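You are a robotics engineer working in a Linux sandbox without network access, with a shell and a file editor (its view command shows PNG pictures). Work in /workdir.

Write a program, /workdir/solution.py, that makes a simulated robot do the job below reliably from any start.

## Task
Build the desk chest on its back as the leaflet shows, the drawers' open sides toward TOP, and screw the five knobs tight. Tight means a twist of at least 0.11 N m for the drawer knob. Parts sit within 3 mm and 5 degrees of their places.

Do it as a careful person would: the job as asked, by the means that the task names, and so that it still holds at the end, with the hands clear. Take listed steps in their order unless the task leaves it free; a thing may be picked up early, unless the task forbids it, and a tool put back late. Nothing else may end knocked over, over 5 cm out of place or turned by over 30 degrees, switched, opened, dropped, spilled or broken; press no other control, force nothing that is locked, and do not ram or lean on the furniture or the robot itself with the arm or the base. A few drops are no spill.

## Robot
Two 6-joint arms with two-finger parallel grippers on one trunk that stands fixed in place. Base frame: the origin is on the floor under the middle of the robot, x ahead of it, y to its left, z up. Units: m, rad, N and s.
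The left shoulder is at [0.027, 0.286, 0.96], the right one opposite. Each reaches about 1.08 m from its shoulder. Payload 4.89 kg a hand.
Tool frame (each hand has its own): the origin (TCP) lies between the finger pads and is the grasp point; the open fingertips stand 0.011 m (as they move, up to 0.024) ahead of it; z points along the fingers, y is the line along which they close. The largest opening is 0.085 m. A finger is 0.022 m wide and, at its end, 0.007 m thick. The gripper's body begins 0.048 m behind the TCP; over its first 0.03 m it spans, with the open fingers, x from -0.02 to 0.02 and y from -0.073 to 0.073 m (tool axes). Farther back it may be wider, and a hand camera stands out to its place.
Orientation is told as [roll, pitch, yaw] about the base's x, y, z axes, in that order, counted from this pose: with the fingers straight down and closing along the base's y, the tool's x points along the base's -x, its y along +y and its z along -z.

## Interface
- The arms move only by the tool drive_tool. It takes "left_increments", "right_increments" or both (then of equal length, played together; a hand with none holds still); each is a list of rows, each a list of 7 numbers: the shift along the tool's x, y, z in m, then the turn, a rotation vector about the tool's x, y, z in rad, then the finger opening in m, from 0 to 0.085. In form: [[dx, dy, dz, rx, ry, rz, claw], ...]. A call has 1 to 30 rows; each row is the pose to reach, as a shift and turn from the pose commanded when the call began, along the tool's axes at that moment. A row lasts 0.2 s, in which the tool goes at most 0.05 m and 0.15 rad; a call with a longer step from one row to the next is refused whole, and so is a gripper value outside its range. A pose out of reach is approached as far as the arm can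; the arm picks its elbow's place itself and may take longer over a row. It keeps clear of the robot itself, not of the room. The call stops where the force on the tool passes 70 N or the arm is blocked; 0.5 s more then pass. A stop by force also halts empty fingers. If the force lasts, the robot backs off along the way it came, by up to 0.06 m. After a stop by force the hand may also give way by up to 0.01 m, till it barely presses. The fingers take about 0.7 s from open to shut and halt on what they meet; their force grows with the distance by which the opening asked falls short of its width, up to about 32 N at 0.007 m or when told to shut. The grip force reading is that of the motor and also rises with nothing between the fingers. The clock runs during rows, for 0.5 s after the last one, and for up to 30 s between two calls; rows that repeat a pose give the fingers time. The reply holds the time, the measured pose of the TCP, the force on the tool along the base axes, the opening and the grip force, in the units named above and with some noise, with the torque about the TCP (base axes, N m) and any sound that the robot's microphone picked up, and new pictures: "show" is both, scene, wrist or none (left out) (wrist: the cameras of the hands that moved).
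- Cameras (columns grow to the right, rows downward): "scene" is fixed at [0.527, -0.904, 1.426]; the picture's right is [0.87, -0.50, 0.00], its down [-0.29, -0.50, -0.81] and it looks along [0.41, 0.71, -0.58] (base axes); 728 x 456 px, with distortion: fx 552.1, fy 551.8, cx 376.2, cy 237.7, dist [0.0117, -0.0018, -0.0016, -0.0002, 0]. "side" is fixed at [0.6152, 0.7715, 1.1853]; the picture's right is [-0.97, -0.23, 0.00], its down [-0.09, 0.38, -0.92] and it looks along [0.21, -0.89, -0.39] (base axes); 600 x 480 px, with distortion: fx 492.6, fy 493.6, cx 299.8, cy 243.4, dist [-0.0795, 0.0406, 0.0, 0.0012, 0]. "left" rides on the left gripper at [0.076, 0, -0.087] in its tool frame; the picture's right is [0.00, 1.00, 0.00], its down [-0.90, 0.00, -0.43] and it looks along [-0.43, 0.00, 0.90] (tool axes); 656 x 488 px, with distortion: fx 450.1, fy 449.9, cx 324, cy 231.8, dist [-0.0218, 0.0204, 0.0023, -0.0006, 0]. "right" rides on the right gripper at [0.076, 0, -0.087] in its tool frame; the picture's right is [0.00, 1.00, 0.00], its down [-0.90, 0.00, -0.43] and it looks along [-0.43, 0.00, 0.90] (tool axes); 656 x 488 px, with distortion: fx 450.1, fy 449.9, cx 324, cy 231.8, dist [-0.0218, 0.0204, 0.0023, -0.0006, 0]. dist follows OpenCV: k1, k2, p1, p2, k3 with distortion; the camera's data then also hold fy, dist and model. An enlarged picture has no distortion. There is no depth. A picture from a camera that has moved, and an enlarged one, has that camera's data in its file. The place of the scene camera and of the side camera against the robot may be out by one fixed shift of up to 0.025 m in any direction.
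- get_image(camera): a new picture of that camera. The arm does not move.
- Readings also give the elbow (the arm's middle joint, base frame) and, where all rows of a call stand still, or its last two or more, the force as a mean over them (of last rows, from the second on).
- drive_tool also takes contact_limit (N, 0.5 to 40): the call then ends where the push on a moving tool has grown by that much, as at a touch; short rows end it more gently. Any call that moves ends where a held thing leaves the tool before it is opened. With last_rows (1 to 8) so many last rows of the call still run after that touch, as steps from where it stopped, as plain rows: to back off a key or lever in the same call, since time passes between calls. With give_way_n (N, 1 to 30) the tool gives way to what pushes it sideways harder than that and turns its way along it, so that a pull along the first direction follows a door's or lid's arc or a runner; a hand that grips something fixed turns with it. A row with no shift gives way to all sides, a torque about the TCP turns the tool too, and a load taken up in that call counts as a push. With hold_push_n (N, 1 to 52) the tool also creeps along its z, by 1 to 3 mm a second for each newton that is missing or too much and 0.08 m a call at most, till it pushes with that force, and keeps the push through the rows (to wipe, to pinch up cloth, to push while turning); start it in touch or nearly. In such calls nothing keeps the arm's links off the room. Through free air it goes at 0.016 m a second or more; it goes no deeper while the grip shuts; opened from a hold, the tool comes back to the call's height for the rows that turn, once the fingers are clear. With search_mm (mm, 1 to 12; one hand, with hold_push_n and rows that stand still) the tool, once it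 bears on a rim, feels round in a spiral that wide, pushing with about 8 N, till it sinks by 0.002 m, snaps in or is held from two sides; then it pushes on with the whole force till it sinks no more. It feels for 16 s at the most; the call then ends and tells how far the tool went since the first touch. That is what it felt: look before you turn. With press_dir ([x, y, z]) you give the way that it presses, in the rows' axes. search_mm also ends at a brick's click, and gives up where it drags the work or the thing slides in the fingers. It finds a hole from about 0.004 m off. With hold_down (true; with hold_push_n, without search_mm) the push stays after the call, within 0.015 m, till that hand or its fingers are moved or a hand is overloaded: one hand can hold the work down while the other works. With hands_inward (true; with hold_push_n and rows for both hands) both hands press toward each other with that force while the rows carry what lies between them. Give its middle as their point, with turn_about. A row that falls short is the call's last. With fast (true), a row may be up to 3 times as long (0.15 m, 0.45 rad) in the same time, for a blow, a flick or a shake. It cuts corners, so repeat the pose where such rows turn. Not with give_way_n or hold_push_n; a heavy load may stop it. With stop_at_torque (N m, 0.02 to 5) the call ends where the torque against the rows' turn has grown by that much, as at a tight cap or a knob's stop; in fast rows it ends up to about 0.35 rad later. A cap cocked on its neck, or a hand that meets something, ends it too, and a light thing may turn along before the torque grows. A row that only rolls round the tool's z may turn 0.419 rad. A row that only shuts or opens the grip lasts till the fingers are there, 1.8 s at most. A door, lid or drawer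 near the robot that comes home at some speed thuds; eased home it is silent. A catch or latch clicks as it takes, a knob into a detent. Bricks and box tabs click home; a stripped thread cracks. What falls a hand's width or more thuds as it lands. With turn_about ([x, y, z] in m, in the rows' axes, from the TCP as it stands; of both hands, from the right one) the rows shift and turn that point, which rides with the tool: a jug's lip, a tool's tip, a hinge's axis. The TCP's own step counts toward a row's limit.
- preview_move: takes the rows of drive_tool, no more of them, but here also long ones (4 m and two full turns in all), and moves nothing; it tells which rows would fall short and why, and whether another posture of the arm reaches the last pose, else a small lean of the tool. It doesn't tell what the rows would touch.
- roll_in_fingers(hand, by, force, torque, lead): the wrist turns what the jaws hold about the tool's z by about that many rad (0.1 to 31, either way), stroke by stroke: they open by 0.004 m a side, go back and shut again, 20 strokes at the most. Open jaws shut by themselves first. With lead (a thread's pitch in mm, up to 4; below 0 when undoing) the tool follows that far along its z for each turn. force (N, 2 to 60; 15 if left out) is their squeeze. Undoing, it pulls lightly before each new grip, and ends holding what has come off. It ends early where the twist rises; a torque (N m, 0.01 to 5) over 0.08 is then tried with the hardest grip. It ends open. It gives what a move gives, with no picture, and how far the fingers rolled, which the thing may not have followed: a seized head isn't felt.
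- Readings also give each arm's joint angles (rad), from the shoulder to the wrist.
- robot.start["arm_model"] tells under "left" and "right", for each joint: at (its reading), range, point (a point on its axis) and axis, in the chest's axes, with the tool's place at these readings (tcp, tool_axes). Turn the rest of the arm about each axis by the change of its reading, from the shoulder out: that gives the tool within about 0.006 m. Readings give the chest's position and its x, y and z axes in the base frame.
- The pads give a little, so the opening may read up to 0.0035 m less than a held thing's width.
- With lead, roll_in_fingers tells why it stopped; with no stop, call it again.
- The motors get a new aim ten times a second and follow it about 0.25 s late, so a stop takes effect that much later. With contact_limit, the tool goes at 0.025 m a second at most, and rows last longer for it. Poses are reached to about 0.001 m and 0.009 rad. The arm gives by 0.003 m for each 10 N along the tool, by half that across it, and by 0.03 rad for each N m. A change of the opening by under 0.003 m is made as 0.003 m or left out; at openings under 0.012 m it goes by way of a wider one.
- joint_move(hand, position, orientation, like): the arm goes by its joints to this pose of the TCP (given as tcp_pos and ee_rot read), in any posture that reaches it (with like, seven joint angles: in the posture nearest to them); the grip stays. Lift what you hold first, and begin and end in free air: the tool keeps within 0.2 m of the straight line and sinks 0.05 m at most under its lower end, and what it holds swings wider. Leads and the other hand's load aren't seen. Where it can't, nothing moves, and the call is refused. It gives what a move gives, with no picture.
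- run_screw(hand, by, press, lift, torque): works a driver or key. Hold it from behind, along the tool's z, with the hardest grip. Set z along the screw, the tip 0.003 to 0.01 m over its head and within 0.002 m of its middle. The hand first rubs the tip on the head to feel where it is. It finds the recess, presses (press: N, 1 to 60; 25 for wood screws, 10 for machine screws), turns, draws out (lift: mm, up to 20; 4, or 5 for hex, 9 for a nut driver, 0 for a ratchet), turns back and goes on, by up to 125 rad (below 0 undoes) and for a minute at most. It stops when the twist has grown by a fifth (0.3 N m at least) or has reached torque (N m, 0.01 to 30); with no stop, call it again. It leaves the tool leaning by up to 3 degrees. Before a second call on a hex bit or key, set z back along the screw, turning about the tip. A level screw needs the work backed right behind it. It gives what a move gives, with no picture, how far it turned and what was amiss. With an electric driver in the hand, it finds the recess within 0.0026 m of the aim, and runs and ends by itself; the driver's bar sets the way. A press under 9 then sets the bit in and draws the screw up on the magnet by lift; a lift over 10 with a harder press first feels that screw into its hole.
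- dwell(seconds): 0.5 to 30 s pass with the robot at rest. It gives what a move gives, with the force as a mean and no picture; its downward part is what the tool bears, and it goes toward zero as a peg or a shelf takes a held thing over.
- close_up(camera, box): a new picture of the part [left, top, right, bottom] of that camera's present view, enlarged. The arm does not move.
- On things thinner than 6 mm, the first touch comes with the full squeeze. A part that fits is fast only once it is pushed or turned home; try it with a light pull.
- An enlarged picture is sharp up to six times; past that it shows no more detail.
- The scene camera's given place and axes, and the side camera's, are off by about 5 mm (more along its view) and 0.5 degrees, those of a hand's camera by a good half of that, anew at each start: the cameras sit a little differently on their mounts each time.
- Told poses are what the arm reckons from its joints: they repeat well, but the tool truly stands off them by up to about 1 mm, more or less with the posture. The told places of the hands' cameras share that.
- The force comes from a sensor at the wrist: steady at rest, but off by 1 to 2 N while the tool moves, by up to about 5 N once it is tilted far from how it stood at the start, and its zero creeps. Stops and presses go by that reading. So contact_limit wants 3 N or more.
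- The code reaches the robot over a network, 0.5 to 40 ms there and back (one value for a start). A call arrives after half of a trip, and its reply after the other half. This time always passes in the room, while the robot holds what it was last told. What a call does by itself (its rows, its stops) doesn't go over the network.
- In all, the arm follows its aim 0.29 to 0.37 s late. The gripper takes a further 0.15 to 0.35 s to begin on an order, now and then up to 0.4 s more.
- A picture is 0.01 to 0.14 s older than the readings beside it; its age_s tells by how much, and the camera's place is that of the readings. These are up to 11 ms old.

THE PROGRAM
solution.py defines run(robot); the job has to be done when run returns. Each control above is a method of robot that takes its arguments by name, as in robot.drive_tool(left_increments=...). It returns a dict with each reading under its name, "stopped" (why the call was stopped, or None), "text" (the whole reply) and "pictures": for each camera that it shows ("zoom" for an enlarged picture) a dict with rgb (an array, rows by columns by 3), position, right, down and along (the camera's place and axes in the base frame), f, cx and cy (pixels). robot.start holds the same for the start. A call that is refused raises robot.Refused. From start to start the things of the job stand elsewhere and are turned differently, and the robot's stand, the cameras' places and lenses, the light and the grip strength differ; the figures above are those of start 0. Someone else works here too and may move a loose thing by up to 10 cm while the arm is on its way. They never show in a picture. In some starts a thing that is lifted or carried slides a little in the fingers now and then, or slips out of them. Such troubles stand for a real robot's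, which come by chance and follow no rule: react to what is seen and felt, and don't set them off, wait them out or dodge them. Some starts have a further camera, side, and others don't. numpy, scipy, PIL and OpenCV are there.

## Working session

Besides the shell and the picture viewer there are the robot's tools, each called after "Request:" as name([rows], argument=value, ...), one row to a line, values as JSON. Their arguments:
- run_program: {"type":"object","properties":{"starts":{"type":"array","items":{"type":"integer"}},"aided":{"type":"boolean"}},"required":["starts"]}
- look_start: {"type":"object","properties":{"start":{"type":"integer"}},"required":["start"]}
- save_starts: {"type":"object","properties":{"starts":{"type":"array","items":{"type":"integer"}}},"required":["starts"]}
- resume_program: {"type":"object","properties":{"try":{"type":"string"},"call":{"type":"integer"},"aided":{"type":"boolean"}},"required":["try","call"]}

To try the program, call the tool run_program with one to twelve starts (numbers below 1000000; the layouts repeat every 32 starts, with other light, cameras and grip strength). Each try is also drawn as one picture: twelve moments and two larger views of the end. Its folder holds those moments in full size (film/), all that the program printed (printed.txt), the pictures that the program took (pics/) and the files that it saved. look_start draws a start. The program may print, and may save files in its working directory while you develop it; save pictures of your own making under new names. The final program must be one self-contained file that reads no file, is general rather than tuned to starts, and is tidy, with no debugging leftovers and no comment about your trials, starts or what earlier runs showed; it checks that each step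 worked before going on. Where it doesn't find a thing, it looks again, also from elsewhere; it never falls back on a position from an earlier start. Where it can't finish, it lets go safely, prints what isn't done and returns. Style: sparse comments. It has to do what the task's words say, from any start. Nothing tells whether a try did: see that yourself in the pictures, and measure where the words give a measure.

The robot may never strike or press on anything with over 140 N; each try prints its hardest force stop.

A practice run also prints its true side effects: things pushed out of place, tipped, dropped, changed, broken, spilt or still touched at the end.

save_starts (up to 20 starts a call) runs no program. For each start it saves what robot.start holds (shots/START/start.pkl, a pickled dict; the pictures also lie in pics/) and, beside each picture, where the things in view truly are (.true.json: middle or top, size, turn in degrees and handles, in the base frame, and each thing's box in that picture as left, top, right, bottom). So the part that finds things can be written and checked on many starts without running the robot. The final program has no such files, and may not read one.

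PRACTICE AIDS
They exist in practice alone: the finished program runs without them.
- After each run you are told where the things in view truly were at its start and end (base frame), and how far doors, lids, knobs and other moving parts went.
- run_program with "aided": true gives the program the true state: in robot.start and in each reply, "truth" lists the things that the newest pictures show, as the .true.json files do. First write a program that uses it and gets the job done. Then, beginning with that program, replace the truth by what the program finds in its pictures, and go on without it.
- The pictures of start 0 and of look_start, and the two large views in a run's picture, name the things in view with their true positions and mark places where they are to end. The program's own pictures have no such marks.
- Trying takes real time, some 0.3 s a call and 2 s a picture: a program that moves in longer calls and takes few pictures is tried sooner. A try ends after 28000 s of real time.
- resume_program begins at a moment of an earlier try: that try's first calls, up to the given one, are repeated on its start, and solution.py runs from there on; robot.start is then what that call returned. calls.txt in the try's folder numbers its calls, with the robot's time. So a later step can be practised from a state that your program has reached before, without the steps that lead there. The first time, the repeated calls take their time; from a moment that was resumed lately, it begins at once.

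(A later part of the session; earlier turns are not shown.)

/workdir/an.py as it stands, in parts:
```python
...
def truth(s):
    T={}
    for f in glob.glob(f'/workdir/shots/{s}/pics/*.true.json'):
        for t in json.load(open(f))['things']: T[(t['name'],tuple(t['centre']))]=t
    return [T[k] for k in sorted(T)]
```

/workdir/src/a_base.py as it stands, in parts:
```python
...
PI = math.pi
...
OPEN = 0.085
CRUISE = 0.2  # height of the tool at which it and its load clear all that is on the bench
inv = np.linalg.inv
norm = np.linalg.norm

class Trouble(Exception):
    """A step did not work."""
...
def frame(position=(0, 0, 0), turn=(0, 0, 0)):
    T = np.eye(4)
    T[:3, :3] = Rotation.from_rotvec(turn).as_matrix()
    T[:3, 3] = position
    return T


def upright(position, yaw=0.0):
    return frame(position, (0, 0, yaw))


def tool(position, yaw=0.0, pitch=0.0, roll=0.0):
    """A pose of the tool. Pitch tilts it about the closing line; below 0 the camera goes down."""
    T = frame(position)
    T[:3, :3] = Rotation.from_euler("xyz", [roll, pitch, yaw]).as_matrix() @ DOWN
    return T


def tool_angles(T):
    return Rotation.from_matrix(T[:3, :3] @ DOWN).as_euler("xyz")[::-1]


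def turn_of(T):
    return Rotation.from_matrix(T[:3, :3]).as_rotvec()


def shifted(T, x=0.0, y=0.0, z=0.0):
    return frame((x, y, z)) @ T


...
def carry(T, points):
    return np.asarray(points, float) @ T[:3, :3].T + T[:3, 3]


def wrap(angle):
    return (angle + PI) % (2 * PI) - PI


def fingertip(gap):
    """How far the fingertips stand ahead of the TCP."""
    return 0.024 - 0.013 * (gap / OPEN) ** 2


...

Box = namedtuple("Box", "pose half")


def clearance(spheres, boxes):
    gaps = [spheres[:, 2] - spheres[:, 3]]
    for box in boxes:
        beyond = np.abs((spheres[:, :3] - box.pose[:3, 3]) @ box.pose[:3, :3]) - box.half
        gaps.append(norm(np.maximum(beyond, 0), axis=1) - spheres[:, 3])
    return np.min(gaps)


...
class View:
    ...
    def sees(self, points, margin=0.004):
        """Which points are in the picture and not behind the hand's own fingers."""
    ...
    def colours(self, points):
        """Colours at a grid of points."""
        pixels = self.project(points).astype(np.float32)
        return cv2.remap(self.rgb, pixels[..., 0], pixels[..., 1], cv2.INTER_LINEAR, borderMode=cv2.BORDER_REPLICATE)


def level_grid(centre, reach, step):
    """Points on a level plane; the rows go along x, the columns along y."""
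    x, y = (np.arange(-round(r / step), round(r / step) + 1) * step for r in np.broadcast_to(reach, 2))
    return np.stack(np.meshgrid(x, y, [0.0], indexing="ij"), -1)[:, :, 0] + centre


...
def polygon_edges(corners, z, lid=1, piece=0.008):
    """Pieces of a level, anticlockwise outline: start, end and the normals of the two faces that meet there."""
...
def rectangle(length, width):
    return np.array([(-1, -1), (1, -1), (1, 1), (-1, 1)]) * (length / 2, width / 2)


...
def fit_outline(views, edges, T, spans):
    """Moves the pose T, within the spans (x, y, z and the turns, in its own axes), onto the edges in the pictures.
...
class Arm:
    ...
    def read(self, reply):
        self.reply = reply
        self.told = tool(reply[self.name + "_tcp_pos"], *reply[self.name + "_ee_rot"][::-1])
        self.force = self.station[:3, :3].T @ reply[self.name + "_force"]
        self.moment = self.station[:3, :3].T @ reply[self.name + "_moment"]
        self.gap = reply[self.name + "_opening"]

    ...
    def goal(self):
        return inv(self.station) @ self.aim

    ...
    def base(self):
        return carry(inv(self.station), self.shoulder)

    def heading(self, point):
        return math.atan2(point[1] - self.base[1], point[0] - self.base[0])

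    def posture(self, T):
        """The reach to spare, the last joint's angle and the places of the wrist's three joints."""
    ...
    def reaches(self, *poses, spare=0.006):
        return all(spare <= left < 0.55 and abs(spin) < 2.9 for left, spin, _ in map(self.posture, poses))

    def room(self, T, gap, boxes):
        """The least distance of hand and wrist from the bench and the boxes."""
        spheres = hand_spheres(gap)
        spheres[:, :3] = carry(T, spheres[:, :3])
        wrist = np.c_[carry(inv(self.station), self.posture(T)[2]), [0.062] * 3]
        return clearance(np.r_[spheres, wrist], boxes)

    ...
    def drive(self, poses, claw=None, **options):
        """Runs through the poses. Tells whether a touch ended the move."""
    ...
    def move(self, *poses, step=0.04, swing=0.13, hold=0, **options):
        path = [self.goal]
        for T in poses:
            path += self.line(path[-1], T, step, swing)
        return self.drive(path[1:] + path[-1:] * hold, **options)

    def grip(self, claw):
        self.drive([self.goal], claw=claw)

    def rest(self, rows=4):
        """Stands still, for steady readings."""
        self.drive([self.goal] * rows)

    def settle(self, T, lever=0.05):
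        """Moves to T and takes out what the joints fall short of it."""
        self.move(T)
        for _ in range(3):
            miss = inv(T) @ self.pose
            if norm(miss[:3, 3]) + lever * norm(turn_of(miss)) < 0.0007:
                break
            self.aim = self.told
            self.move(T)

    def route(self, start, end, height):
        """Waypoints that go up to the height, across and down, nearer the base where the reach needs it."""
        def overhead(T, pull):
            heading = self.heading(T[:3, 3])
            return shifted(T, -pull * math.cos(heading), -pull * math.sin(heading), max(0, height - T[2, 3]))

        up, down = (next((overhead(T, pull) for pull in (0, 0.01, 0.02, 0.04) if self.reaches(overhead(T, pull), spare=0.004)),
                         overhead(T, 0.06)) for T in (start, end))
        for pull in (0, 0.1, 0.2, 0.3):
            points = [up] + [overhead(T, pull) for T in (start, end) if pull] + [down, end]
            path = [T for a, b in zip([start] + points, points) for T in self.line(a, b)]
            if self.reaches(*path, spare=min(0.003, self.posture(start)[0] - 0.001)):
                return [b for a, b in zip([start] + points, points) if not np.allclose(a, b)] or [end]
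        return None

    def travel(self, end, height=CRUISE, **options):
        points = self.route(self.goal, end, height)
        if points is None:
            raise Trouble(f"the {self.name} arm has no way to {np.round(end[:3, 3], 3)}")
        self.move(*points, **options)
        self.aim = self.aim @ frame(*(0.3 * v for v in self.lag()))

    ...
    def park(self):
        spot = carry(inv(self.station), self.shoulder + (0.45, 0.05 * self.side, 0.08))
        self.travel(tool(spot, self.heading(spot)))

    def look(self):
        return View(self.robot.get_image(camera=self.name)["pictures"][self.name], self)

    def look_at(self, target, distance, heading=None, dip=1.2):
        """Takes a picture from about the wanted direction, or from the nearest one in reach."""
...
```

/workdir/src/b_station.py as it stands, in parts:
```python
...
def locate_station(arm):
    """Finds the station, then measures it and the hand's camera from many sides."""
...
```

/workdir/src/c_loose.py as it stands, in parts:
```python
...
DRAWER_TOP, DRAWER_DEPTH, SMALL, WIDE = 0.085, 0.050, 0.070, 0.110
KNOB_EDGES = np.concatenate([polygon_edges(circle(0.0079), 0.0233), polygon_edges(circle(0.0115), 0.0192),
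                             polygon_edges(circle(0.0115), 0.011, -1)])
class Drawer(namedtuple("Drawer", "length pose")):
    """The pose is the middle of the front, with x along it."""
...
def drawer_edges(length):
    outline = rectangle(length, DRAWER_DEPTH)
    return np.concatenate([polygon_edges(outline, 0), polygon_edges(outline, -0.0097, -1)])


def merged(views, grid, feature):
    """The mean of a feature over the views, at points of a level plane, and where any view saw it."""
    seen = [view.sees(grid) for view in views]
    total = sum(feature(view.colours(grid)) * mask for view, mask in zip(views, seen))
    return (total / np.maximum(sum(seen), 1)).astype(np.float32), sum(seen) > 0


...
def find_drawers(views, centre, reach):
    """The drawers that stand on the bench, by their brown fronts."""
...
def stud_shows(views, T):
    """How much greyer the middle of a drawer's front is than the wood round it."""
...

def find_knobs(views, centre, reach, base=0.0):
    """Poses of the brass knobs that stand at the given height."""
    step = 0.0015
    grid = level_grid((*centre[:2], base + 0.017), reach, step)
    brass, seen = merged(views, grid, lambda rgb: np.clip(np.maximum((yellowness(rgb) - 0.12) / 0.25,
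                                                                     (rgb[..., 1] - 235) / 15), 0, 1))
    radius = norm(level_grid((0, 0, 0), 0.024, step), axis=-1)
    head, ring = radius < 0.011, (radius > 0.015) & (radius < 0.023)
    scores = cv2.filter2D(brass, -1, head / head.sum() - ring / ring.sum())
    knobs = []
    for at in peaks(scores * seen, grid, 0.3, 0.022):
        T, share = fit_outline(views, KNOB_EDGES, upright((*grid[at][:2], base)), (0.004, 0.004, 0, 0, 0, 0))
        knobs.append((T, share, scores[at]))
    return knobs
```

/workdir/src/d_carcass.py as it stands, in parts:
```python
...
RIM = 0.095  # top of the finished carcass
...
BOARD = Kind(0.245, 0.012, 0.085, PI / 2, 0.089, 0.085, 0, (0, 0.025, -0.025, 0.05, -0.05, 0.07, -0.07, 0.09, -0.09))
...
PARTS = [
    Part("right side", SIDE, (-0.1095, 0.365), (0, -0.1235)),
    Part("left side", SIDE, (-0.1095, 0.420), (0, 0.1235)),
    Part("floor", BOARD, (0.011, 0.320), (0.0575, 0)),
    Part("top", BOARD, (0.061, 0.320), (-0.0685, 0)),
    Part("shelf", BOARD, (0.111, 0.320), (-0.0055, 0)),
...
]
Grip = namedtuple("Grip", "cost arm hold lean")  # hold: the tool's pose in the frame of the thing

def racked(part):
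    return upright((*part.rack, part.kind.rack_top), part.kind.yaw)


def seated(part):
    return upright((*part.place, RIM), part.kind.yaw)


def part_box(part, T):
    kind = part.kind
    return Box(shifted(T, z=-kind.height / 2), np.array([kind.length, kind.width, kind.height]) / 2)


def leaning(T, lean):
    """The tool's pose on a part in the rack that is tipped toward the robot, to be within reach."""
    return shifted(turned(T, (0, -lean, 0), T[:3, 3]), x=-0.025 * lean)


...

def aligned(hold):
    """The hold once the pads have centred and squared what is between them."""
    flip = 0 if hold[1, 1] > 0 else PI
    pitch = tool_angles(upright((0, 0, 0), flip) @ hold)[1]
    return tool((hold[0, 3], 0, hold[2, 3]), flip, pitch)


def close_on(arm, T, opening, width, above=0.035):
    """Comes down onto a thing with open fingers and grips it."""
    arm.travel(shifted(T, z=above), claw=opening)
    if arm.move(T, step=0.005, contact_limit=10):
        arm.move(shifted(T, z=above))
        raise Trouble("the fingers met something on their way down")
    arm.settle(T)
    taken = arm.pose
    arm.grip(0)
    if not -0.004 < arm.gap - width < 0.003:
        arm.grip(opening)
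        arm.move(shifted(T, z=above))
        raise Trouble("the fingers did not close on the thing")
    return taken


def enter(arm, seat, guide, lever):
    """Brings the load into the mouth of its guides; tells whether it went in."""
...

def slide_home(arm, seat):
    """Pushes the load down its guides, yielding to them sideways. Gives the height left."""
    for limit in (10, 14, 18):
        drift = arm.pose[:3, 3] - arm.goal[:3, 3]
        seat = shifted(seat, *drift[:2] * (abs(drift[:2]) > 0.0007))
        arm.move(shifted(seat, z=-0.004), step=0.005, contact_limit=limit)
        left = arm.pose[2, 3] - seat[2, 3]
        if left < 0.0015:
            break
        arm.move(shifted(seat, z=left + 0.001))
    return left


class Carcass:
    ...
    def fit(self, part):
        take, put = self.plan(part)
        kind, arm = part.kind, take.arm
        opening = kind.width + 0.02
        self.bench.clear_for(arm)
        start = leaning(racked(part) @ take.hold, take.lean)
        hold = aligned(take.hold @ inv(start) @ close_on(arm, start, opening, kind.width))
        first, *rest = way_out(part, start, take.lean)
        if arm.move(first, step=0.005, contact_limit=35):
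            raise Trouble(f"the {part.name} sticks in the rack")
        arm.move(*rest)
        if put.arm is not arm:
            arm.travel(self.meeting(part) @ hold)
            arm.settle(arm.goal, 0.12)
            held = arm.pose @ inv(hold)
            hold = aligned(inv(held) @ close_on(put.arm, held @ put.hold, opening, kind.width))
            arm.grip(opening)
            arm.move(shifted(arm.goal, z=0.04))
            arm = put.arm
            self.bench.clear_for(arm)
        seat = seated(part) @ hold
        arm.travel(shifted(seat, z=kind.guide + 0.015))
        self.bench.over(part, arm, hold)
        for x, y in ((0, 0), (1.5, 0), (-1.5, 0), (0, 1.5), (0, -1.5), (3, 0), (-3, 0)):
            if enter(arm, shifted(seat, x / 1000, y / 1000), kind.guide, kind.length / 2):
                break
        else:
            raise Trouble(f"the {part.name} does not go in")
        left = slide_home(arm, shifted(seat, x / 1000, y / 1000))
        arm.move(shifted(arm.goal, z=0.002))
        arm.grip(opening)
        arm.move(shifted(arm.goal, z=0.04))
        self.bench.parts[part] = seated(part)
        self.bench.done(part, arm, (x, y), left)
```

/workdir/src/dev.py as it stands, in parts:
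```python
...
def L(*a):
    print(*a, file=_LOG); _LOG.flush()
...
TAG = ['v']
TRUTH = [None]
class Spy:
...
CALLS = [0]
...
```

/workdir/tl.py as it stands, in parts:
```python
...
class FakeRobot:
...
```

View /workdir/tmp/a.png

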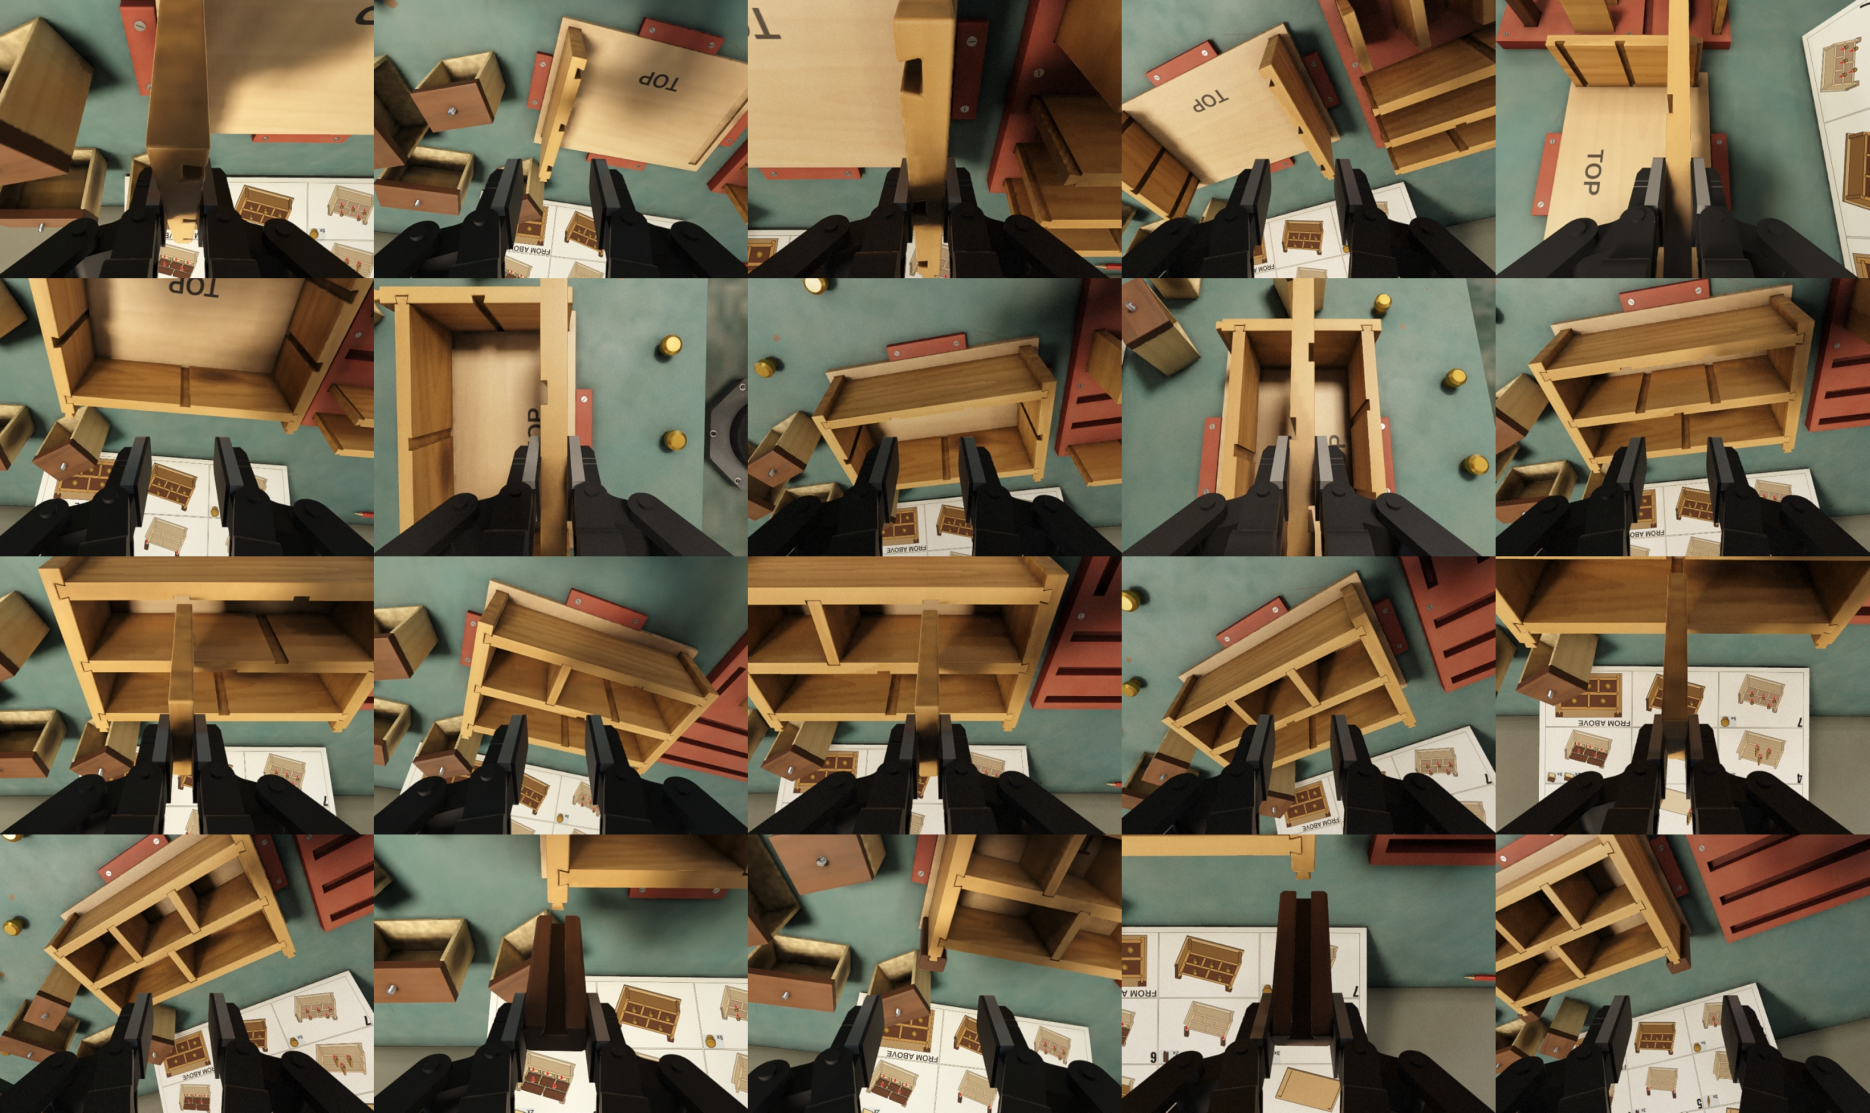

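```bash
cd /workdir && python3 - <<'E'
s=open('src/a_base.py').read()
s=s.replace('''        for _ in range(3):
            miss = inv(T) @ self.pose
            if norm(miss[:3, 3]) + lever * norm(turn_of(miss)) < 0.0007:
''','''        for attempt in range(5):
            miss = inv(T) @ self.pose
            if math.hypot(norm(miss[:3, 3]), lever * norm(turn_of(miss))) < 0.0008 + 0.0001 * attempt:
''')
s=s.replace('''        for pull in (0, 0.1, 0.2, 0.3):
            points = [up] + [overhead(T, pull) for T in (start, end) if pull] + [down, end]
''','''        for pull in (0, 0.1, 0.2, 0.3):
            points = [up] + [overhead(T, max(pull, T[0, 3] - LEAFLET)) for T in (up, down)] + [down, end]
''')
s=s.replace('''inv = np.linalg.inv
''','''LEAFLET = 0.1  # the tool crosses the bench no farther back than this
inv = np.linalg.inv
''')
s=s.replace('''def clearance(spheres''','''def blocks(boxes, eye, points):
    """Whether any of the boxes stands between the eye and one of the points."""
    path = np.reshape(points, (-1, 1, 3)) + np.linspace(0.03, 0.7, 40)[:, None] * (eye - np.reshape(points, (-1, 1, 3)))
    return any(np.all(abs(carry(inv(box.pose), path)) < box.half, -1).any() for box in boxes)


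def clearance(spheres''')
open('src/a_base.py','w').write(s)

s=open('src/d_carcass.py').read()
s=s.replace("x=-0.025 * lean","x=-0.04 * lean")
s=s.replace('''    arm.settle(T)
    taken = arm.pose
''','''    taken = arm.pose
''')
open('src/d_carcass.py','w').write(s)

s=open('src/c_loose.py').read()
s=s.replace('''        knobs.append((T, share, scores[at]))
''','''        if share > 0.55 and scores[at] > 0.45:
            knobs.append(T)
''')
s=s.replace('''def find_knobs(views, centre, reach, base=0.0):
    """Poses of the brass knobs that stand at the given height."""
    step = 0.0015
    grid = level_grid((*centre[:2], base + 0.017), reach, step)''','''def open_side_votes(view, drawer, boxes):
    """1 if the view shows that the drawer is open toward its -y, -1 if toward its +y, else 0."""
    eye = carry(inv(drawer.pose), view.pose[:3, 3])
    side, half = np.sign(eye[1]), drawer.length / 2
    middle, under = np.linspace(-1, 1, 15) * (half - 0.012), np.linspace(-0.022, -0.014, 5)
    patches = [(middle, under), (middle, (-0.004, -0.005, -0.006)),
               ((half - 0.002, half - 0.003), under), ((0.002 - half, 0.003 - half), under)]
    grids = [carry(drawer.pose, np.stack(np.meshgrid(x, side * DRAWER_DEPTH / 2, z), -1)[0]) for x, z in patches]
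    if abs(eye[1]) < 0.3 * norm(eye) or not all(view.sees(grid).all() for grid in grids):
        return 0
    if blocks(boxes, view.pose[:3, 3], grids[0][::2, ::4]):
        return 0
    inside, front, *rims = (math.log(np.median(view.colours(grid)[..., 1]) + 5) for grid in grids)
    if inside - min(rims) < -0.3 and inside - front < 0.75:
        return -side
    return side if inside - min(rims) > -0.12 and inside - front > 0.8 else 0


def find_knobs(views, centre, reach):
    """Poses of the brass knobs that stand on the bench."""
    step = 0.0015
    grid = level_grid((*centre[:2], 0.017), reach, step)''')
s=s.replace("upright((*grid[at][:2], base))","upright((*grid[at][:2], 0))")
s=s.replace('''def merged(''','''def knob_box(T):
    return Box(shifted(T, z=0.0115), np.full(3, 0.0115))


def merged(''')
open('src/c_loose.py','w').write(s)
E
cat > src/e_drawers.py <<'E'


# ---------------------------------------------------------------- the drawers

CELLS = [Drawer(length, upright((x, y, RIM), -PI / 2)) for length, x, y in (
    (WIDE, 0.026, 0.061), (WIDE, 0.026, -0.061), (SMALL, -0.037, 0.081), (SMALL, -0.037, 0), (SMALL, -0.037, -0.081))]
BITE = 0.016  # how far the fingertips reach down a drawer's sides
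Hold = namedtuple("Hold", "cost pose width opening")


def lowest_corner(pitch, gap):
    """Where the lowest corner of the pads lies from the TCP of a tool that is pitched so."""
    return carry(tool((0, 0, 0), 0, pitch), (-0.011 * np.sign(pitch), 0, fingertip(gap)))


def body_holds(length):
    spans = [(0, DRAWER_DEPTH, 0.074), (PI, DRAWER_DEPTH, 0.074)]
    if length == SMALL:
        spans += [(PI / 2, SMALL, OPEN), (-PI / 2, SMALL, OPEN)]
    for (yaw, width, opening), pitch in itertools.product(spans, np.arange(-6, 10) / 10):
        corner = lowest_corner(pitch, width)
        for offset in (0, 0.02, -0.02) if length == WIDE else (0,):
            pose = upright((0, 0, 0), yaw) @ tool((offset - corner[0] * abs(pitch), 0, -BITE - corner[2]), 0, pitch)
            yield Hold(pitch ** 2 + 15 * abs(offset) + 0.2 * (width == SMALL), pose, width, opening)


def stud_holds():
    for yaw, pitch in itertools.product(np.arange(0, 2 * PI, PI / 18), np.arange(4, 12) / 10):
        for signed in (pitch, -pitch):
            ahead = -np.sign(signed) * 0.0025 * (1 / math.tan(pitch) - math.tan(pitch))
            pose = tool((-ahead, 0, 0.001) - lowest_corner(signed, 0.006), 0, signed)
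            yield Hold(2 + pitch ** 2 + 0.2 * (signed < 0), upright((0, 0, 0), yaw) @ pose, 0.006, 0.024)


def strain(arm, T, gap, boxes, lift=True):
    """What it costs the arm to work at T for want of reach and room; None if it cannot."""
    poses = [T, shifted(T, z=CRUISE - T[2, 3])] if lift else [T]
    if not arm.reaches(*poses):
        return None
    room = arm.room(T, gap, boxes)
    if room < 0.002:
        return None
    return 0.004 / min(arm.posture(pose)[0] for pose in poses) + 0.002 / room


class Drawers:
    def __init__(self, bench):
        self.bench = bench

    def ways_in(self, length):
        """Every arm, hold and free cell with which a drawer of that length can be put in, and the cost."""
        boxes, ways = self.bench.boxes(), []
        free = [cell for cell in CELLS if cell.length == length and not self.bench.is_filled(cell)]
        for (rank, cell), arm, hold in itertools.product(enumerate(free), self.bench.arms, body_holds(length)):
            cost = strain(arm, shifted(cell.pose @ hold.pose, z=BITE + 0.012), hold.width + 0.008, boxes)
            if cost is not None:
                ways.append((cost + hold.cost + 0.3 * rank, arm, hold, cell))
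        return sorted(ways, key=lambda way: way[0])

    def best_way_in(self, drawer, ways, boxes):
        best = None
        for cost, arm, hold, cell in ways:
            if best and cost > best[0]:
                break
            extra = strain(arm, drawer.pose @ hold.pose, hold.opening, boxes)
            if extra is not None and (not best or cost + extra < best[0]):
                best = cost + extra, arm, hold, cell
        return best

    def best_detour(self, drawer, ways, boxes):
        """An arm, a hold and a free spot on the bench from which the drawer can go in."""
        takes = [(cost + hold.cost, arm, hold) for arm in self.bench.arms for hold in (*body_holds(drawer.length), *stud_holds())
                 if (cost := strain(arm, drawer.pose @ hold.pose, hold.opening, boxes)) is not None]
        spots = []
        for x, y in itertools.product(np.arange(-0.19, 0.03, 0.03), np.arange(-0.5, 0.12, 0.04)):
            room = clearance(np.array([(x, y, z, 0) for z in (0.02, 0.08)]), boxes, bench=False)
            if room > drawer.length / 2 + 0.03:
                spots.append((0.02 / (room - drawer.length / 2) + 0.5 * norm((x, y) - drawer.pose[:2, 3]), x, y))
        places = []
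        for (cost, x, y), yaw in itertools.product(sorted(spots)[:25], np.arange(0, 2 * PI, PI / 4)):
            place = Drawer(drawer.length, upright((x, y, DRAWER_TOP), yaw))
            way = self.best_way_in(place, ways[:40], boxes)
            if way:
                places.append((cost + way[0], place))
        for _, arm, hold in sorted(takes, key=lambda take: take[0])[:30]:
            for _, place in sorted(places, key=lambda pair: pair[0]):
                cost = strain(arm, place.pose @ hold.pose, hold.opening, boxes)
                if cost is not None and cost < 0.4:
                    return arm, hold, place
        return None

    def study(self, drawer):
        """The drawer from close by, its open side toward its -y; None if it is no longer there."""
        bench, views, votes = self.bench, [], 0
        arm = bench.nearer(drawer.pose[:3, 3])
        boxes = bench.boxes(drawer)
        ahead = arm.heading(drawer.pose[:3, 3])
        across = ahead + wrap(2 * (turn_of(drawer.pose)[2] + PI / 2 - ahead)) / 2
        first = np.clip(across - ahead, -0.9, 0.9)
        for swing, dip in ((first, 0.9), (first - math.copysign(1.0, first), 1.1), (first, 0.7), (1.2, 0.8), (-1.2, 0.8)):
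            views.append(arm.look_at(shifted(drawer.pose, z=-0.01)[:3, 3], 0.26, ahead + swing, dip))
            if len(views) < 2:
                continue
            found = [new for new in find_drawers(views[-2:], drawer.pose[:3, 3], 0.09)
                     if new.length == drawer.length and norm(new.pose[:3, 3] - drawer.pose[:3, 3]) < 0.02]
            if not found:
                return None
            votes = sum(open_side_votes(view, found[0], boxes) for view in views + bench.views_of(drawer))
            if abs(votes) >= 2:
                return Drawer(drawer.length, found[0].pose @ upright((0, 0, 0), 0 if votes > 0 else PI))
        raise Trouble("the open side of a drawer is not to be seen")

    def take(self, arm, drawer, hold):
        """Grips the drawer after a last look; gives the tool's pose in the drawer's frame."""
        self.bench.clear_for(arm)
        arm.travel(shifted(drawer.pose @ hold.pose, z=0.04), claw=hold.opening, hold=2)
        pose, share = fit_outline([arm.look()], drawer_edges(drawer.length), drawer.pose, (0.004, 0.004, 0, 0, 0, 0.06))
        self.bench.note('take', share, pose, drawer.pose)
        if share < 0.4:
            raise Trouble("the drawer is no longer where it was")
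        if hold.width < DRAWER_DEPTH:
            arm.move(shifted(pose @ hold.pose, z=0.012))
            arm.rest()
            arm.move(shifted(pose @ hold.pose, z=-0.006), step=0.002, contact_limit=4)
            pose[2, 3] += np.clip(arm.pose[2, 3] + 0.0016 - (pose @ hold.pose)[2, 3], -0.003, 0.003)
            arm.move(shifted(pose @ hold.pose, z=0.003))
        taken = inv(pose) @ close_on(arm, pose @ hold.pose, hold.opening, hold.width)
        arm.move(shifted(arm.goal, z=0.02), step=0.005)
        return aligned(taken, hold.pose)

    def move_aside(self, drawer, arm, hold, place):
        held = self.take(arm, drawer, hold)
        down = place.pose @ held
        arm.travel(shifted(down, z=0.03))
        self.bench.held_note(arm, drawer, held)
        arm.move(shifted(down, z=-0.006), step=0.004, contact_limit=4)
        arm.move(shifted(down, z=arm.pose[2, 3] - down[2, 3]))
        arm.grip(hold.opening)
        arm.move(shifted(arm.goal, z=0.04))

    def put_in(self, drawer, arm, hold, cell):
        held = self.take(arm, drawer, hold)
        seat = cell.pose @ held
        arm.travel(shifted(seat, z=DRAWER_TOP + 0.015))
        self.bench.held_note(arm, drawer, held)
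        for x, y in NUDGES:
            if enter(arm, shifted(seat, x, y), DRAWER_TOP, drawer.length / 2):
                break
        else:
            raise Trouble("a drawer does not go in")
        left = slide(arm, shifted(seat, x, y, BITE + 0.003), 0)
        arm.grip(hold.width + 0.008)
        arm.move(shifted(arm.goal, z=0.04))
        self.bench.filled.append(cell)
        self.bench.drawer_done(arm, cell, (x, y), left)

    def fit_next(self):
        bench = self.bench
        ways = {length: self.ways_in(length) for length in {drawer.length for drawer in bench.drawers}}
        order = sorted(bench.drawers, key=lambda drawer: norm(drawer.pose[:2, 3] - bench.right.base[:2]))
        for rough in order:
            drawer = self.study(rough)
            if drawer is None:
                raise Trouble("a drawer is no longer where it was")
            boxes = bench.boxes(rough)
            way = self.best_way_in(drawer, ways[drawer.length], boxes)
            bench.note('way', drawer, way)
            if way and way[0] < 2.5:
                self.put_in(drawer, *way[1:])
                bench.drawers = [other for other in bench.drawers if other is not rough]
                return
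            detour = self.best_detour(drawer, ways[drawer.length], boxes)
            bench.note('detour', detour)
            if detour:
                self.move_aside(drawer, *detour)
                bench.drawers = [detour[2] if other is rough else other for other in bench.drawers]
                return
        raise Trouble("no drawer can be taken")
E
cat > src/f_knobs.py <<'E'


# ---------------------------------------------------------------- the knobs

KNOB_WIDTH, STUD, LEAD = 0.023, 0.009, 0.001
TIGHT = 0.2  # N m, well over the 0.11 asked for, as the wrist's reading is noisy


def knob_hold(yaw, pitch):
    return tool((0, 0, 0.015), yaw, pitch) @ frame((0, 0, 0.006 - fingertip(KNOB_WIDTH)))


class Knobs:
    def __init__(self, bench):
        self.bench = bench

    def sweep(self, arm, seat, pitch, boxes):
        """The widest range of yaws through which the hand can turn a knob that sits there."""
        yaws = arm.heading(seat[:3, 3]) + np.arange(-2.7, 2.71, 0.15)
        free = [arm.reaches(*(shifted(seat @ knob_hold(yaw, pitch), z=z) for z in (0, 0.03)), spare=0.01)
                and arm.room(seat @ knob_hold(yaw, pitch), 0.033, boxes) > 0.002 for yaw in yaws]
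        runs = [list(run) for ok, run in itertools.groupby(range(len(yaws)), free.__getitem__) if ok]
        run = max(runs, key=len, default=[0])
        return yaws[run[0]], yaws[run[-1]]

    def plan(self, knob, cell):
        boxes, best = self.bench.boxes(knob), None
        seat = upright(cell.pose[:3, 3])
        for arm, pitch in itertools.product(self.bench.arms, np.arange(0, -0.81, -0.1)):
            low, high = self.sweep(arm, seat, pitch, boxes)
            if high - low < 1.2:
                continue
            ahead = arm.heading(knob[:3, 3])
            for yaw in ahead + np.arange(-2.4, 2.41, 0.2):
                cost = strain(arm, upright(knob[:3, 3]) @ knob_hold(yaw, pitch), 0.04, boxes)
                if cost is not None:
                    cost += pitch ** 2 + 1.5 / (high - low) + 0.02 * abs(yaw - ahead)
                    if not best or cost < best[0]:
                        best = cost, arm, pitch, yaw, (low, high)
        return best

    def take(self, arm, knob, yaw, pitch):
        T = upright(knob[:3, 3]) @ knob_hold(yaw, pitch)
        arm.travel(shifted(T, z=0.045), claw=0.044, hold=2)
        pose, share = fit_outline([arm.look()], KNOB_EDGES, upright(knob[:3, 3]), (0.006, 0.006, 0, 0, 0, 0))
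        self.bench.note('knob take', share, pose, knob)
        if share < 0.5:
            raise Trouble("the knob is no longer where it was")
        pose = pose @ upright((0, 0, 0), yaw)
        taken = inv(pose) @ close_on(arm, pose @ knob_hold(0, pitch), 0.044, KNOB_WIDTH)
        arm.move(shifted(arm.goal, z=0.02), step=0.005)
        return aligned(taken, knob_hold(0, pitch))

    def set_on(self, arm, stud, held):
        """Lowers the knob until it has sunk over the stud's end; gives the knob's pose."""
        for x, y in NUDGES:
            top = shifted(stud, x, y, STUD)
            arm.settle(shifted(top, z=0.004) @ held)
            for depth in (0.002, 0.005):
                arm.move(shifted(top, z=-depth) @ held, step=0.0015, hold=3)
            knob = arm.pose @ inv(held)
            self.bench.note('set', x, y, (knob[:3, 3] - top[:3, 3]) * 1000)
            if knob[2, 3] < top[2, 3] - 0.0015:
                return upright(knob[:3, 3])
            arm.move(shifted(top, z=0.005) @ held)
        raise Trouble("a knob does not find its stud")

    def twist(self, arm, axis, readings):
        """The mean torque on the tool about the upright through a point."""
        total = 0
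        for _ in range(readings):
            arm.rest(3)
            total += arm.moment[2] + np.cross(arm.pose[:3, 3] - axis, arm.force)[2]
        return total / readings

    def screw(self, arm, knob, held, pitch, sweep, floor):
        """Turns the knob down stroke by stroke until it is tight. Gives the turn and the last torque."""
        low, high = sweep
        yaw, hold, turn = tool_angles(arm.pose)[0], held, 0.0
        yaw = high + wrap(yaw - high)

        def arc(start, end, swing, sink=0.0):
            count = max(1, math.ceil(abs(end - start) / swing))
            return [upright((*knob[:2, 3], max(floor, knob[2, 3] - (turn + share * sink) * LEAD / 2 / PI) - 0.001 * bool(sink)),
                            start + share * (end - start)) @ hold for share in np.linspace(0, 1, count + 1)[1:]]

        while turn < 55:
            stopped = arm.drive(arc(yaw, low, 0.14 if turn < 28 else 0.08, yaw - low), stop_at_torque=0.2)
            reached = yaw - abs(yaw - low) / 2 + wrap(tool_angles(arm.pose)[0] - yaw + abs(yaw - low) / 2)
            turn += yaw - reached
            gripped = self.twist(arm, knob[:3, 3], 3 if stopped else 1)
            arm.grip(0.033)
            torque = gripped - self.twist(arm, knob[:3, 3], 3 if stopped else 1)
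            self.bench.note('stroke', round(turn, 1), stopped, round(torque, 3))
            if stopped and torque > TIGHT:
                return turn, torque
            yaw, hold = high, knob_hold(0, pitch)
            arm.drive(arc(reached, high, 0.14))
            arm.grip(0)
            if abs(arm.gap - KNOB_WIDTH) > 0.003:
                raise Trouble("a knob has come off its stud")
        raise Trouble("a knob does not get tight")

    def fit(self, cell):
        bench = self.bench
        plans = [(plan, knob) for knob in bench.knobs if (plan := self.plan(knob, cell))]
        if not plans:
            raise Trouble("no knob is in reach")
        (_, arm, pitch, yaw, sweep), knob = min(plans, key=lambda pair: pair[0][0])
        bench.note('knob plan', arm.name, pitch, yaw, sweep)
        bench.clear_for(arm)
        arm.claw = OPEN
        front, share = bench.seated_drawer(arm, cell)
        held = self.take(arm, knob, yaw, pitch)
        bench.knobs = [other for other in bench.knobs if other is not knob]
        stud = upright(front[:3, 3], sweep[1])
        arm.travel(shifted(stud @ held, z=STUD + 0.015))
        bench.held_knob(arm, held)
        placed = self.set_on(arm, stud, held)
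        result = self.screw(arm, placed, held, pitch, sweep, front[2, 3])
        arm.move(shifted(arm.goal, z=0.03))
        bench.screwed.append(upright(front[:3, 3]))
        bench.knob_done(arm, cell, result)
E
python3 - <<'E'
s=open('/workdir/src/d_carcass.py').read()
s=s.replace('''def aligned(hold):
    """The hold once the pads have centred and squared what is between them."""
    flip = 0 if hold[1, 1] > 0 else PI
    pitch = tool_angles(upright((0, 0, 0), flip) @ hold)[1]
    return tool((hold[0, 3], 0, hold[2, 3]), flip, pitch)
''','''def aligned(hold, planned):
    """The hold once the pads have centred and squared what is between them."""
    square = upright((0, 0, 0), tool_angles(planned)[0])
    hold = inv(square) @ hold
    return square @ tool((hold[0, 3], 0, hold[2, 3]), 0, tool_angles(hold)[1])
''')
s=s.replace("aligned(take.hold @ inv(start) @ close_on(arm, start, opening, kind.width))","aligned(take.hold @ inv(start) @ close_on(arm, start, opening, kind.width), take.hold)")
s=s.replace("aligned(inv(held) @ close_on(put.arm, held @ put.hold, opening, kind.width))","aligned(inv(held) @ close_on(put.arm, held @ put.hold, opening, kind.width), put.hold)")
s=s.replace('''    arm.travel(shifted(T, z=above), claw=opening)
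    if arm.move(T,''','''    if norm(arm.pose[:2, 3] - T[:2, 3]) > 0.02 or arm.claw != opening:
        arm.travel(shifted(T, z=above), claw=opening)
    else:
        arm.move(shifted(T, z=min(above, arm.goal[2, 3] - T[2, 3])))
    if arm.move(T,''')
s=s.replace('''def slide_home(arm, seat):''','''def slide(arm, seat, press):''').replace("arm.move(shifted(seat, z=-0.004), step=0.005, contact_limit=limit)","arm.move(shifted(seat, z=-press), step=0.005, contact_limit=limit)")
s=s.replace('''        for x, y in ((0, 0), (1.5, 0), (-1.5, 0), (0, 1.5), (0, -1.5), (3, 0), (-3, 0)):
            if enter(arm, shifted(seat, x / 1000, y / 1000), kind.guide''','''        for x, y in NUDGES:
            if enter(arm, shifted(seat, x, y), kind.guide''')
s=s.replace("slide_home(arm, shifted(seat, x / 1000, y / 1000))","slide(arm, shifted(seat, x, y), 0.004)")
s=s.replace('''Grip = namedtuple''','''NUDGES = np.array([(0, 0), (1.5, 0), (-1.5, 0), (0, 1.5), (0, -1.5), (1.5, 1.5), (-1.5, -1.5), (1.5, -1.5), (-1.5, 1.5),
                   (3, 0), (-3, 0), (0, 3), (0, -3)]) / 1000
Grip = namedtuple''')
open('/workdir/src/d_carcass.py','w').write(s)
s=open('/workdir/src/a_base.py').read()
s=s.replace('''def clearance(spheres, boxes):
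    gaps = [spheres[:, 2] - spheres[:, 3]]
    for box in boxes:
        beyond = np.abs((spheres[:, :3] - box.pose[:3, 3]) @ box.pose[:3, :3]) - box.half
        gaps.append(norm(np.maximum(beyond, 0), axis=1) - spheres[:, 3])
    return np.min(gaps)
''','''def clearance(spheres, boxes):
    poses, halves = (np.array(field) for field in zip(*boxes))
    beyond = abs((spheres[:, :3] - poses[:, None, :3, 3]) @ poses[:, :3, :3]) - halves[:, None]
    return np.min(norm(np.maximum(beyond, 0), axis=-1) - spheres[:, 3])
''')
s=s.replace("return clearance(np.r_[spheres, wrist], boxes)","return clearance(np.r_[spheres, wrist], [BENCH_TOP, *boxes])")
s=s.replace('''Box = namedtuple("Box", "pose half")
''','''Box = namedtuple("Box", "pose half")
BENCH_TOP = Box(frame((0, 0, -1)), np.ones(3))
''')
open('/workdir/src/a_base.py','w').write(s)
s=open('/workdir/src/e_drawers.py').read().replace(", boxes, bench=False)",", boxes)")
open('/workdir/src/e_drawers.py','w').write(s)
E
cat > src/g_job.py <<'E'


# ---------------------------------------------------------------- the job

class Bench:
    """The two arms, and what is known to stand on the bench."""

    def __init__(self, robot):
        self.arms = self.left, self.right = Arm(robot, "left"), Arm(robot, "right")
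        self.parts = {part: racked(part) for part in PARTS}
        self.drawers, self.knobs, self.views = [], [], []
        self.filled, self.screwed = [], []
        self.parked = None

    def clear_for(self, arm):
        other = self.left if arm is self.right else self.right
        if other is not self.parked:
            other.park()
        self.parked = other

    def nearer(self, point):
        arm = min(self.arms, key=lambda arm: norm(point - arm.base) + 0.1 * (arm is self.parked))
        self.clear_for(arm)
        return arm

    def is_filled(self, cell):
        return any(cell is other for other in self.filled)

    def boxes(self, but=None):
        return ([part_box(part, T) for part, T in self.parts.items() if part is not but]
                + [drawer.box for drawer in self.drawers + self.filled if drawer is not but]
                + [knob_box(knob) for knob in self.knobs + self.screwed if knob is not but])

    def views_of(self, drawer):
        return [view for view in self.views if stud_shows([view], drawer.pose) > 0.04]

    def survey(self):
        self.clear_for(self.right)
        self.right.claw = OPEN
        spots = ((-0.08, -0.05, 0.3, 1.3), (0.08, -0.15, 0.5, 1.25), (-0.02, -0.42, 0, 1.3), (0.12, -0.42, -0.3, 1.1),
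                 (0.0, -0.25, -0.7, 1.15))
        self.views = [self.right.look_at((x, y, 0), 0.5, heading, dip) for x, y, heading, dip in spots]
        area = (0.03, -0.22), (0.3, 0.42)
        self.drawers = [drawer for drawer in find_drawers(self.views, *area) if not on_station(drawer.pose)]
        self.knobs = [knob for knob in find_knobs(self.views, *area) if not on_station(knob)]

    def seated_drawer(self, arm, cell):
        middle = cell.pose[:3, 3]
        views = [arm.look_at(middle, 0.24, arm.heading(middle) + swing, 1.0) for swing in (-0.6, 0.6)]
        edges = polygon_edges(rectangle(cell.length + 0.0005, DRAWER_DEPTH + 0.0005), 0)
        front, share = fit_outline(views, edges, cell.pose, (0.002, 0.002, 0.004, 0, 0, 0))
        self.note('front', share, (front[:3, 3] - middle) * 1000)
        return front, share


def on_station(T):
    x, y = T[:2, 3]
    return -0.09 < x < 0.1 and abs(y) < 0.14 or y > 0.185
E
cat > src/x3.py <<'E'

def nearest(arm, c, name=''):
    c = carry(arm.station, c); T = [t for t in TRUTH[0] or [] if name in t['name']]
    if not T: return ''
    t = min(T, key=lambda t: norm(np.array(t['centre']) - c))
    return '%s yaw %s tilt %s' % (((np.array(t['centre']) - c) * 1000).round(1), t['yaw'], t['tilt'])
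def over(self, part, arm, hold):
    TAG[0] = 'over'; arm.look()
    L('OVER', part.name, arm.name, 'hold', hold[:3, 3], tool_angles(hold).round(2), 'truth-belief', nearest(arm, carry(arm.pose @ inv(hold), (0, 0, -part.kind.height / 2))))
def done(self, part, arm, off, left):
    TAG[0] = 'in'; c = seated(part)[:3, 3]
    arm.look_at(c, 0.27, arm.heading(c) * (1 if part.kind is not BOARD else 0.3), 0.9)
    L('DONE', part.name, arm.name, np.array(off) * 1000, 'left %.1f' % (left * 1000), nearest(arm, c - (0, 0, part.kind.height / 2)))
def short(x):
    if isinstance(x, np.ndarray) and x.shape == (4, 4): return 'T%s%s' % (x[:3, 3].round(4), (tool_angles(x) if x[2, 2] < 0.5 and x[2, 2] != 1 else turn_of(x)).round(2))
    if isinstance(x, tuple): return '(' + ' '.join(map(short, x)) + ')'
    if isinstance(x, Arm): return x.name
    if isinstance(x, float): return '%.3f' % x
    return str(x)
def note(self, *a): L('NOTE', *map(short, a))
def held_note(self, arm, drawer, held):
    TAG[0] = 'held'; v = arm.look(); P = arm.pose @ inv(held)
    L('HELD drawer', short(held), 'truth-belief', nearest(arm, carry(P, (0, 0, -0.038)), 'drawer'), 'belief yaw %.1f' % np.degrees(turn_of(P)[2]))
    pickle.dump(P, open(v.name + '.P', 'wb')); TAG[0] = 'dr'
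def held_knob(self, arm, held):
    TAG[0] = 'heldk'; v = arm.look(); P = arm.pose @ inv(held)
    L('HELD knob', short(held), 'truth-belief', nearest(arm, carry(P, (0, 0, 0.0115)), 'knob'))
    pickle.dump(P, open(v.name + '.P', 'wb')); TAG[0] = 'kn'
def drawer_done(self, arm, cell, off, left):
    self.seated_drawer(arm, cell)
    L('DONE drawer', arm.name, np.array(off) * 1000, 'left %.1f' % (left * 1000), nearest(arm, cell.pose[:3, 3] - (0, 0, 0.038), 'drawer'))
def knob_done(self, arm, cell, result): L('DONE knob', arm.name, result)
for f in (over, done, note, held_note, held_knob, drawer_done, knob_done): setattr(Bench, f.__name__, f)
def state(b, name):
    L('STATE', name, 'call', CALLS[0])
    pickle.dump([(a.station, a.mount, a.aim, a.claw) for a in b.arms], open('state_%s.pkl' % name, 'wb'))
RESUME = None
def run(robot):
    robot = Spy(robot)
    b = Bench(robot)
    if RESUME:
        for a, st in zip(b.arms, RESUME[1]): a.station, a.mount, a.aim, a.claw = [np.array(v) for v in st[:3]] + [st[3]]
        b.parts = {part: seated(part) for part in PARTS}
        if RESUME[0] == 'drawers': b.filled = list(CELLS)
    else:
        for arm in b.arms:
            TAG[0] = 'cal'; b.clear_for(arm); locate_station(arm)
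        TAG[0] = 'sur'; b.survey()
        L('FOUND', len(b.drawers), len(b.knobs))
        for part in PARTS:
            L('PART', part.name)
            Carcass(b).fit(part)
        state(b, 'carcass')
    if not b.filled:
        TAG[0] = 'sur'; b.survey(); TAG[0] = 'dr'
        L('FOUND', len(b.drawers), len(b.knobs))
        for k in range(14):
            if len(b.filled) == 5: break
            L('PART drawer')
            Drawers(b).fit_next()
        state(b, 'drawers')
    TAG[0] = 'sur'; b.survey(); TAG[0] = 'kn'
    L('FOUND', len(b.drawers), len(b.knobs))
    for cell in CELLS:
        L('PART knob')
        Knobs(b).fit(cell)
    for a in b.arms: a.park()
E
cat > tmp/t6.py <<'E'
from tl import *
from an import truth
import time
exec(open('src/x3.py').read().split('def short')[1].split('def note')[0].join(['def short','']))
for s in range(16):
    TT=truth(s); fl=[t for t in TT if t['name']=='chest floor'][0]['centre']; O=np.array([fl[0]-0.011,fl[1]-0.32,0.74])
    b=Bench(FakeRobot(0)); b.parts={p:seated(p) for p in PARTS}
    for a in b.arms: a.station=frame(O)
    b.drawers=[Drawer(t['size'][0],upright((*(t['centre']-O)[:2],DRAWER_TOP),np.radians(t['yaw']))) for t in TT if t['name'] in('small drawer','wide drawer')]
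    D=Drawers(b); out=[]; t0=time.time()
    f=lambda arm,h:'%s%s%+.1f'%(arm.name[0],{0.006:'S',0.05:'d',0.07:'l'}[h.width],tool_angles(h.pose)[1])
    for k in range(12):
        if not b.drawers: break
        for d in sorted(b.drawers,key=lambda d:norm(d.pose[:2,3]-b.right.base[:2])):
            ways=D.ways_in(d.length); boxes=b.boxes(d); w=D.best_way_in(d,ways,boxes)
            if w and w[0]<2.5: out.append('%s(%.1f)'%(f(w[1],w[2]),w[0])); b.filled.append(w[3]); b.drawers=[o for o in b.drawers if o is not d]; break
            dt=D.best_detour(d,ways,boxes)
            if dt: out.append('['+f(dt[0],dt[1])+']'); b.drawers=[dt[2] if o is d else o for o in b.drawers]; break
            out.append('NONE')
    kn=[t for t in TT if 'knob' in t['name']][0]; K=upright((*(kn['centre']-O)[:2],0)); b.knobs=[K]
    ko=[Knobs(b).plan(K,c) for c in CELLS]
    print(s,' '.join(out),'| knobs',' '.join('%s%.1f/%.1f'%(p[1].name[0],p[2],p[4][1]-p[4][0]) if p else 'NONE' for p in ko),round(time.time()-t0))
E
python3 tmp/t6.py
```

```text
0 rd-0.3(0.4) rd+0.1(0.4) rd+0.4(0.9) [rS+0.6] rd+0.7(1.1) [rl+0.7] rd+0.2(0.5) | knobs NONE NONE NONE NONE NONE 1
1 rd+0.1(0.3) rd+0.1(0.3) rd+0.0(0.3) rd-0.1(0.9) rd-0.5(0.8) | knobs NONE NONE NONE NONE NONE 1
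2 rd+0.2(0.3) rd+0.2(0.7) [rd-0.5] rd+0.4(0.7) rd-0.5(1.2) [rl+0.6] rd-0.2(0.5) | knobs NONE NONE NONE NONE NONE 1
3 ld-0.2(0.3) rd+0.1(0.3) rd+0.2(0.6) [rd-0.1] rd+0.4(0.7) rd+0.7(1.3) | knobs NONE NONE NONE NONE NONE 1
4 rd+0.3(0.4) rd+0.1(0.3) rd+0.2(1.3) rd+0.1(0.5) [rd+0.9] rd+0.7(1.1) | knobs NONE NONE NONE NONE NONE 1
5 rd+0.4(0.5) rd+0.2(0.4) rd+0.1(0.3) [rS+0.6] rd-0.5(1.1) [rS+0.9] rd+0.8(1.3) | knobs NONE NONE NONE NONE NONE 1
6 ld-0.4(0.5) rl-0.2(0.5) rd+0.2(0.4) rd-0.1(0.4) rd+0.3(0.6) | knobs NONE NONE NONE NONE NONE 1
7 rd+0.2(0.3) rd+0.1(0.3) rd+0.2(0.7) [rd-0.5] rd+0.4(0.7) rl-0.5(1.5) | knobs NONE NONE NONE NONE NONE 1
8 rd+0.1(0.3) rd+0.0(0.3) rd-0.4(0.7) rd-0.6(0.7) [rS+0.8] rd+0.2(0.5) | knobs NONE NONE NONE NONE NONE 1
9 rd+0.4(0.5) rd+0.2(0.4) rd+0.1(0.3) rd+0.4(1.0) [rS+0.8] ld-0.6(0.9) | knobs NONE NONE NONE NONE NONE 1
10 rd+0.2(0.3) rd+0.1(0.7) rd-0.2(0.5) [rd+0.9] rd+0.4(0.7) rd+0.5(0.8) | knobs NONE NONE NONE NONE NONE 1
11 rd+0.1(0.3) rd+0.1(0.6) rd-0.1(0.5) rd+0.3(0.6) rd-0.5(0.8) | knobs NONE NONE NONE NONE NONE 1
12 rd+0.2(0.3) rd+0.1(0.3) rd+0.0(0.3) rd-0.5(0.9) [rS+0.4] rd-0.2(0.5) | knobs NONE NONE NONE NONE NONE 1
13 rd+0.2(0.3) rd-0.1(0.3) rd+0.0(0.3) [rS+0.4] rd+0.4(0.7) [rd+0.4] rd+0.2(0.5) | knobs NONE NONE NONE NONE NONE 1
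14 rd+0.1(0.3) rd+0.2(0.9) rd+0.4(0.6) [rS+0.4] rd+0.3(0.6) rd+0.6(0.9) | knobs NONE NONE NONE NONE NONE 1
15 ld+0.0(0.3) rd+0.1(0.3) rd+0.3(0.7) rd+0.4(0.7) [rS+0.6] rd-0.6(0.9) | knobs NONE NONE NONE NONE NONE 1
```

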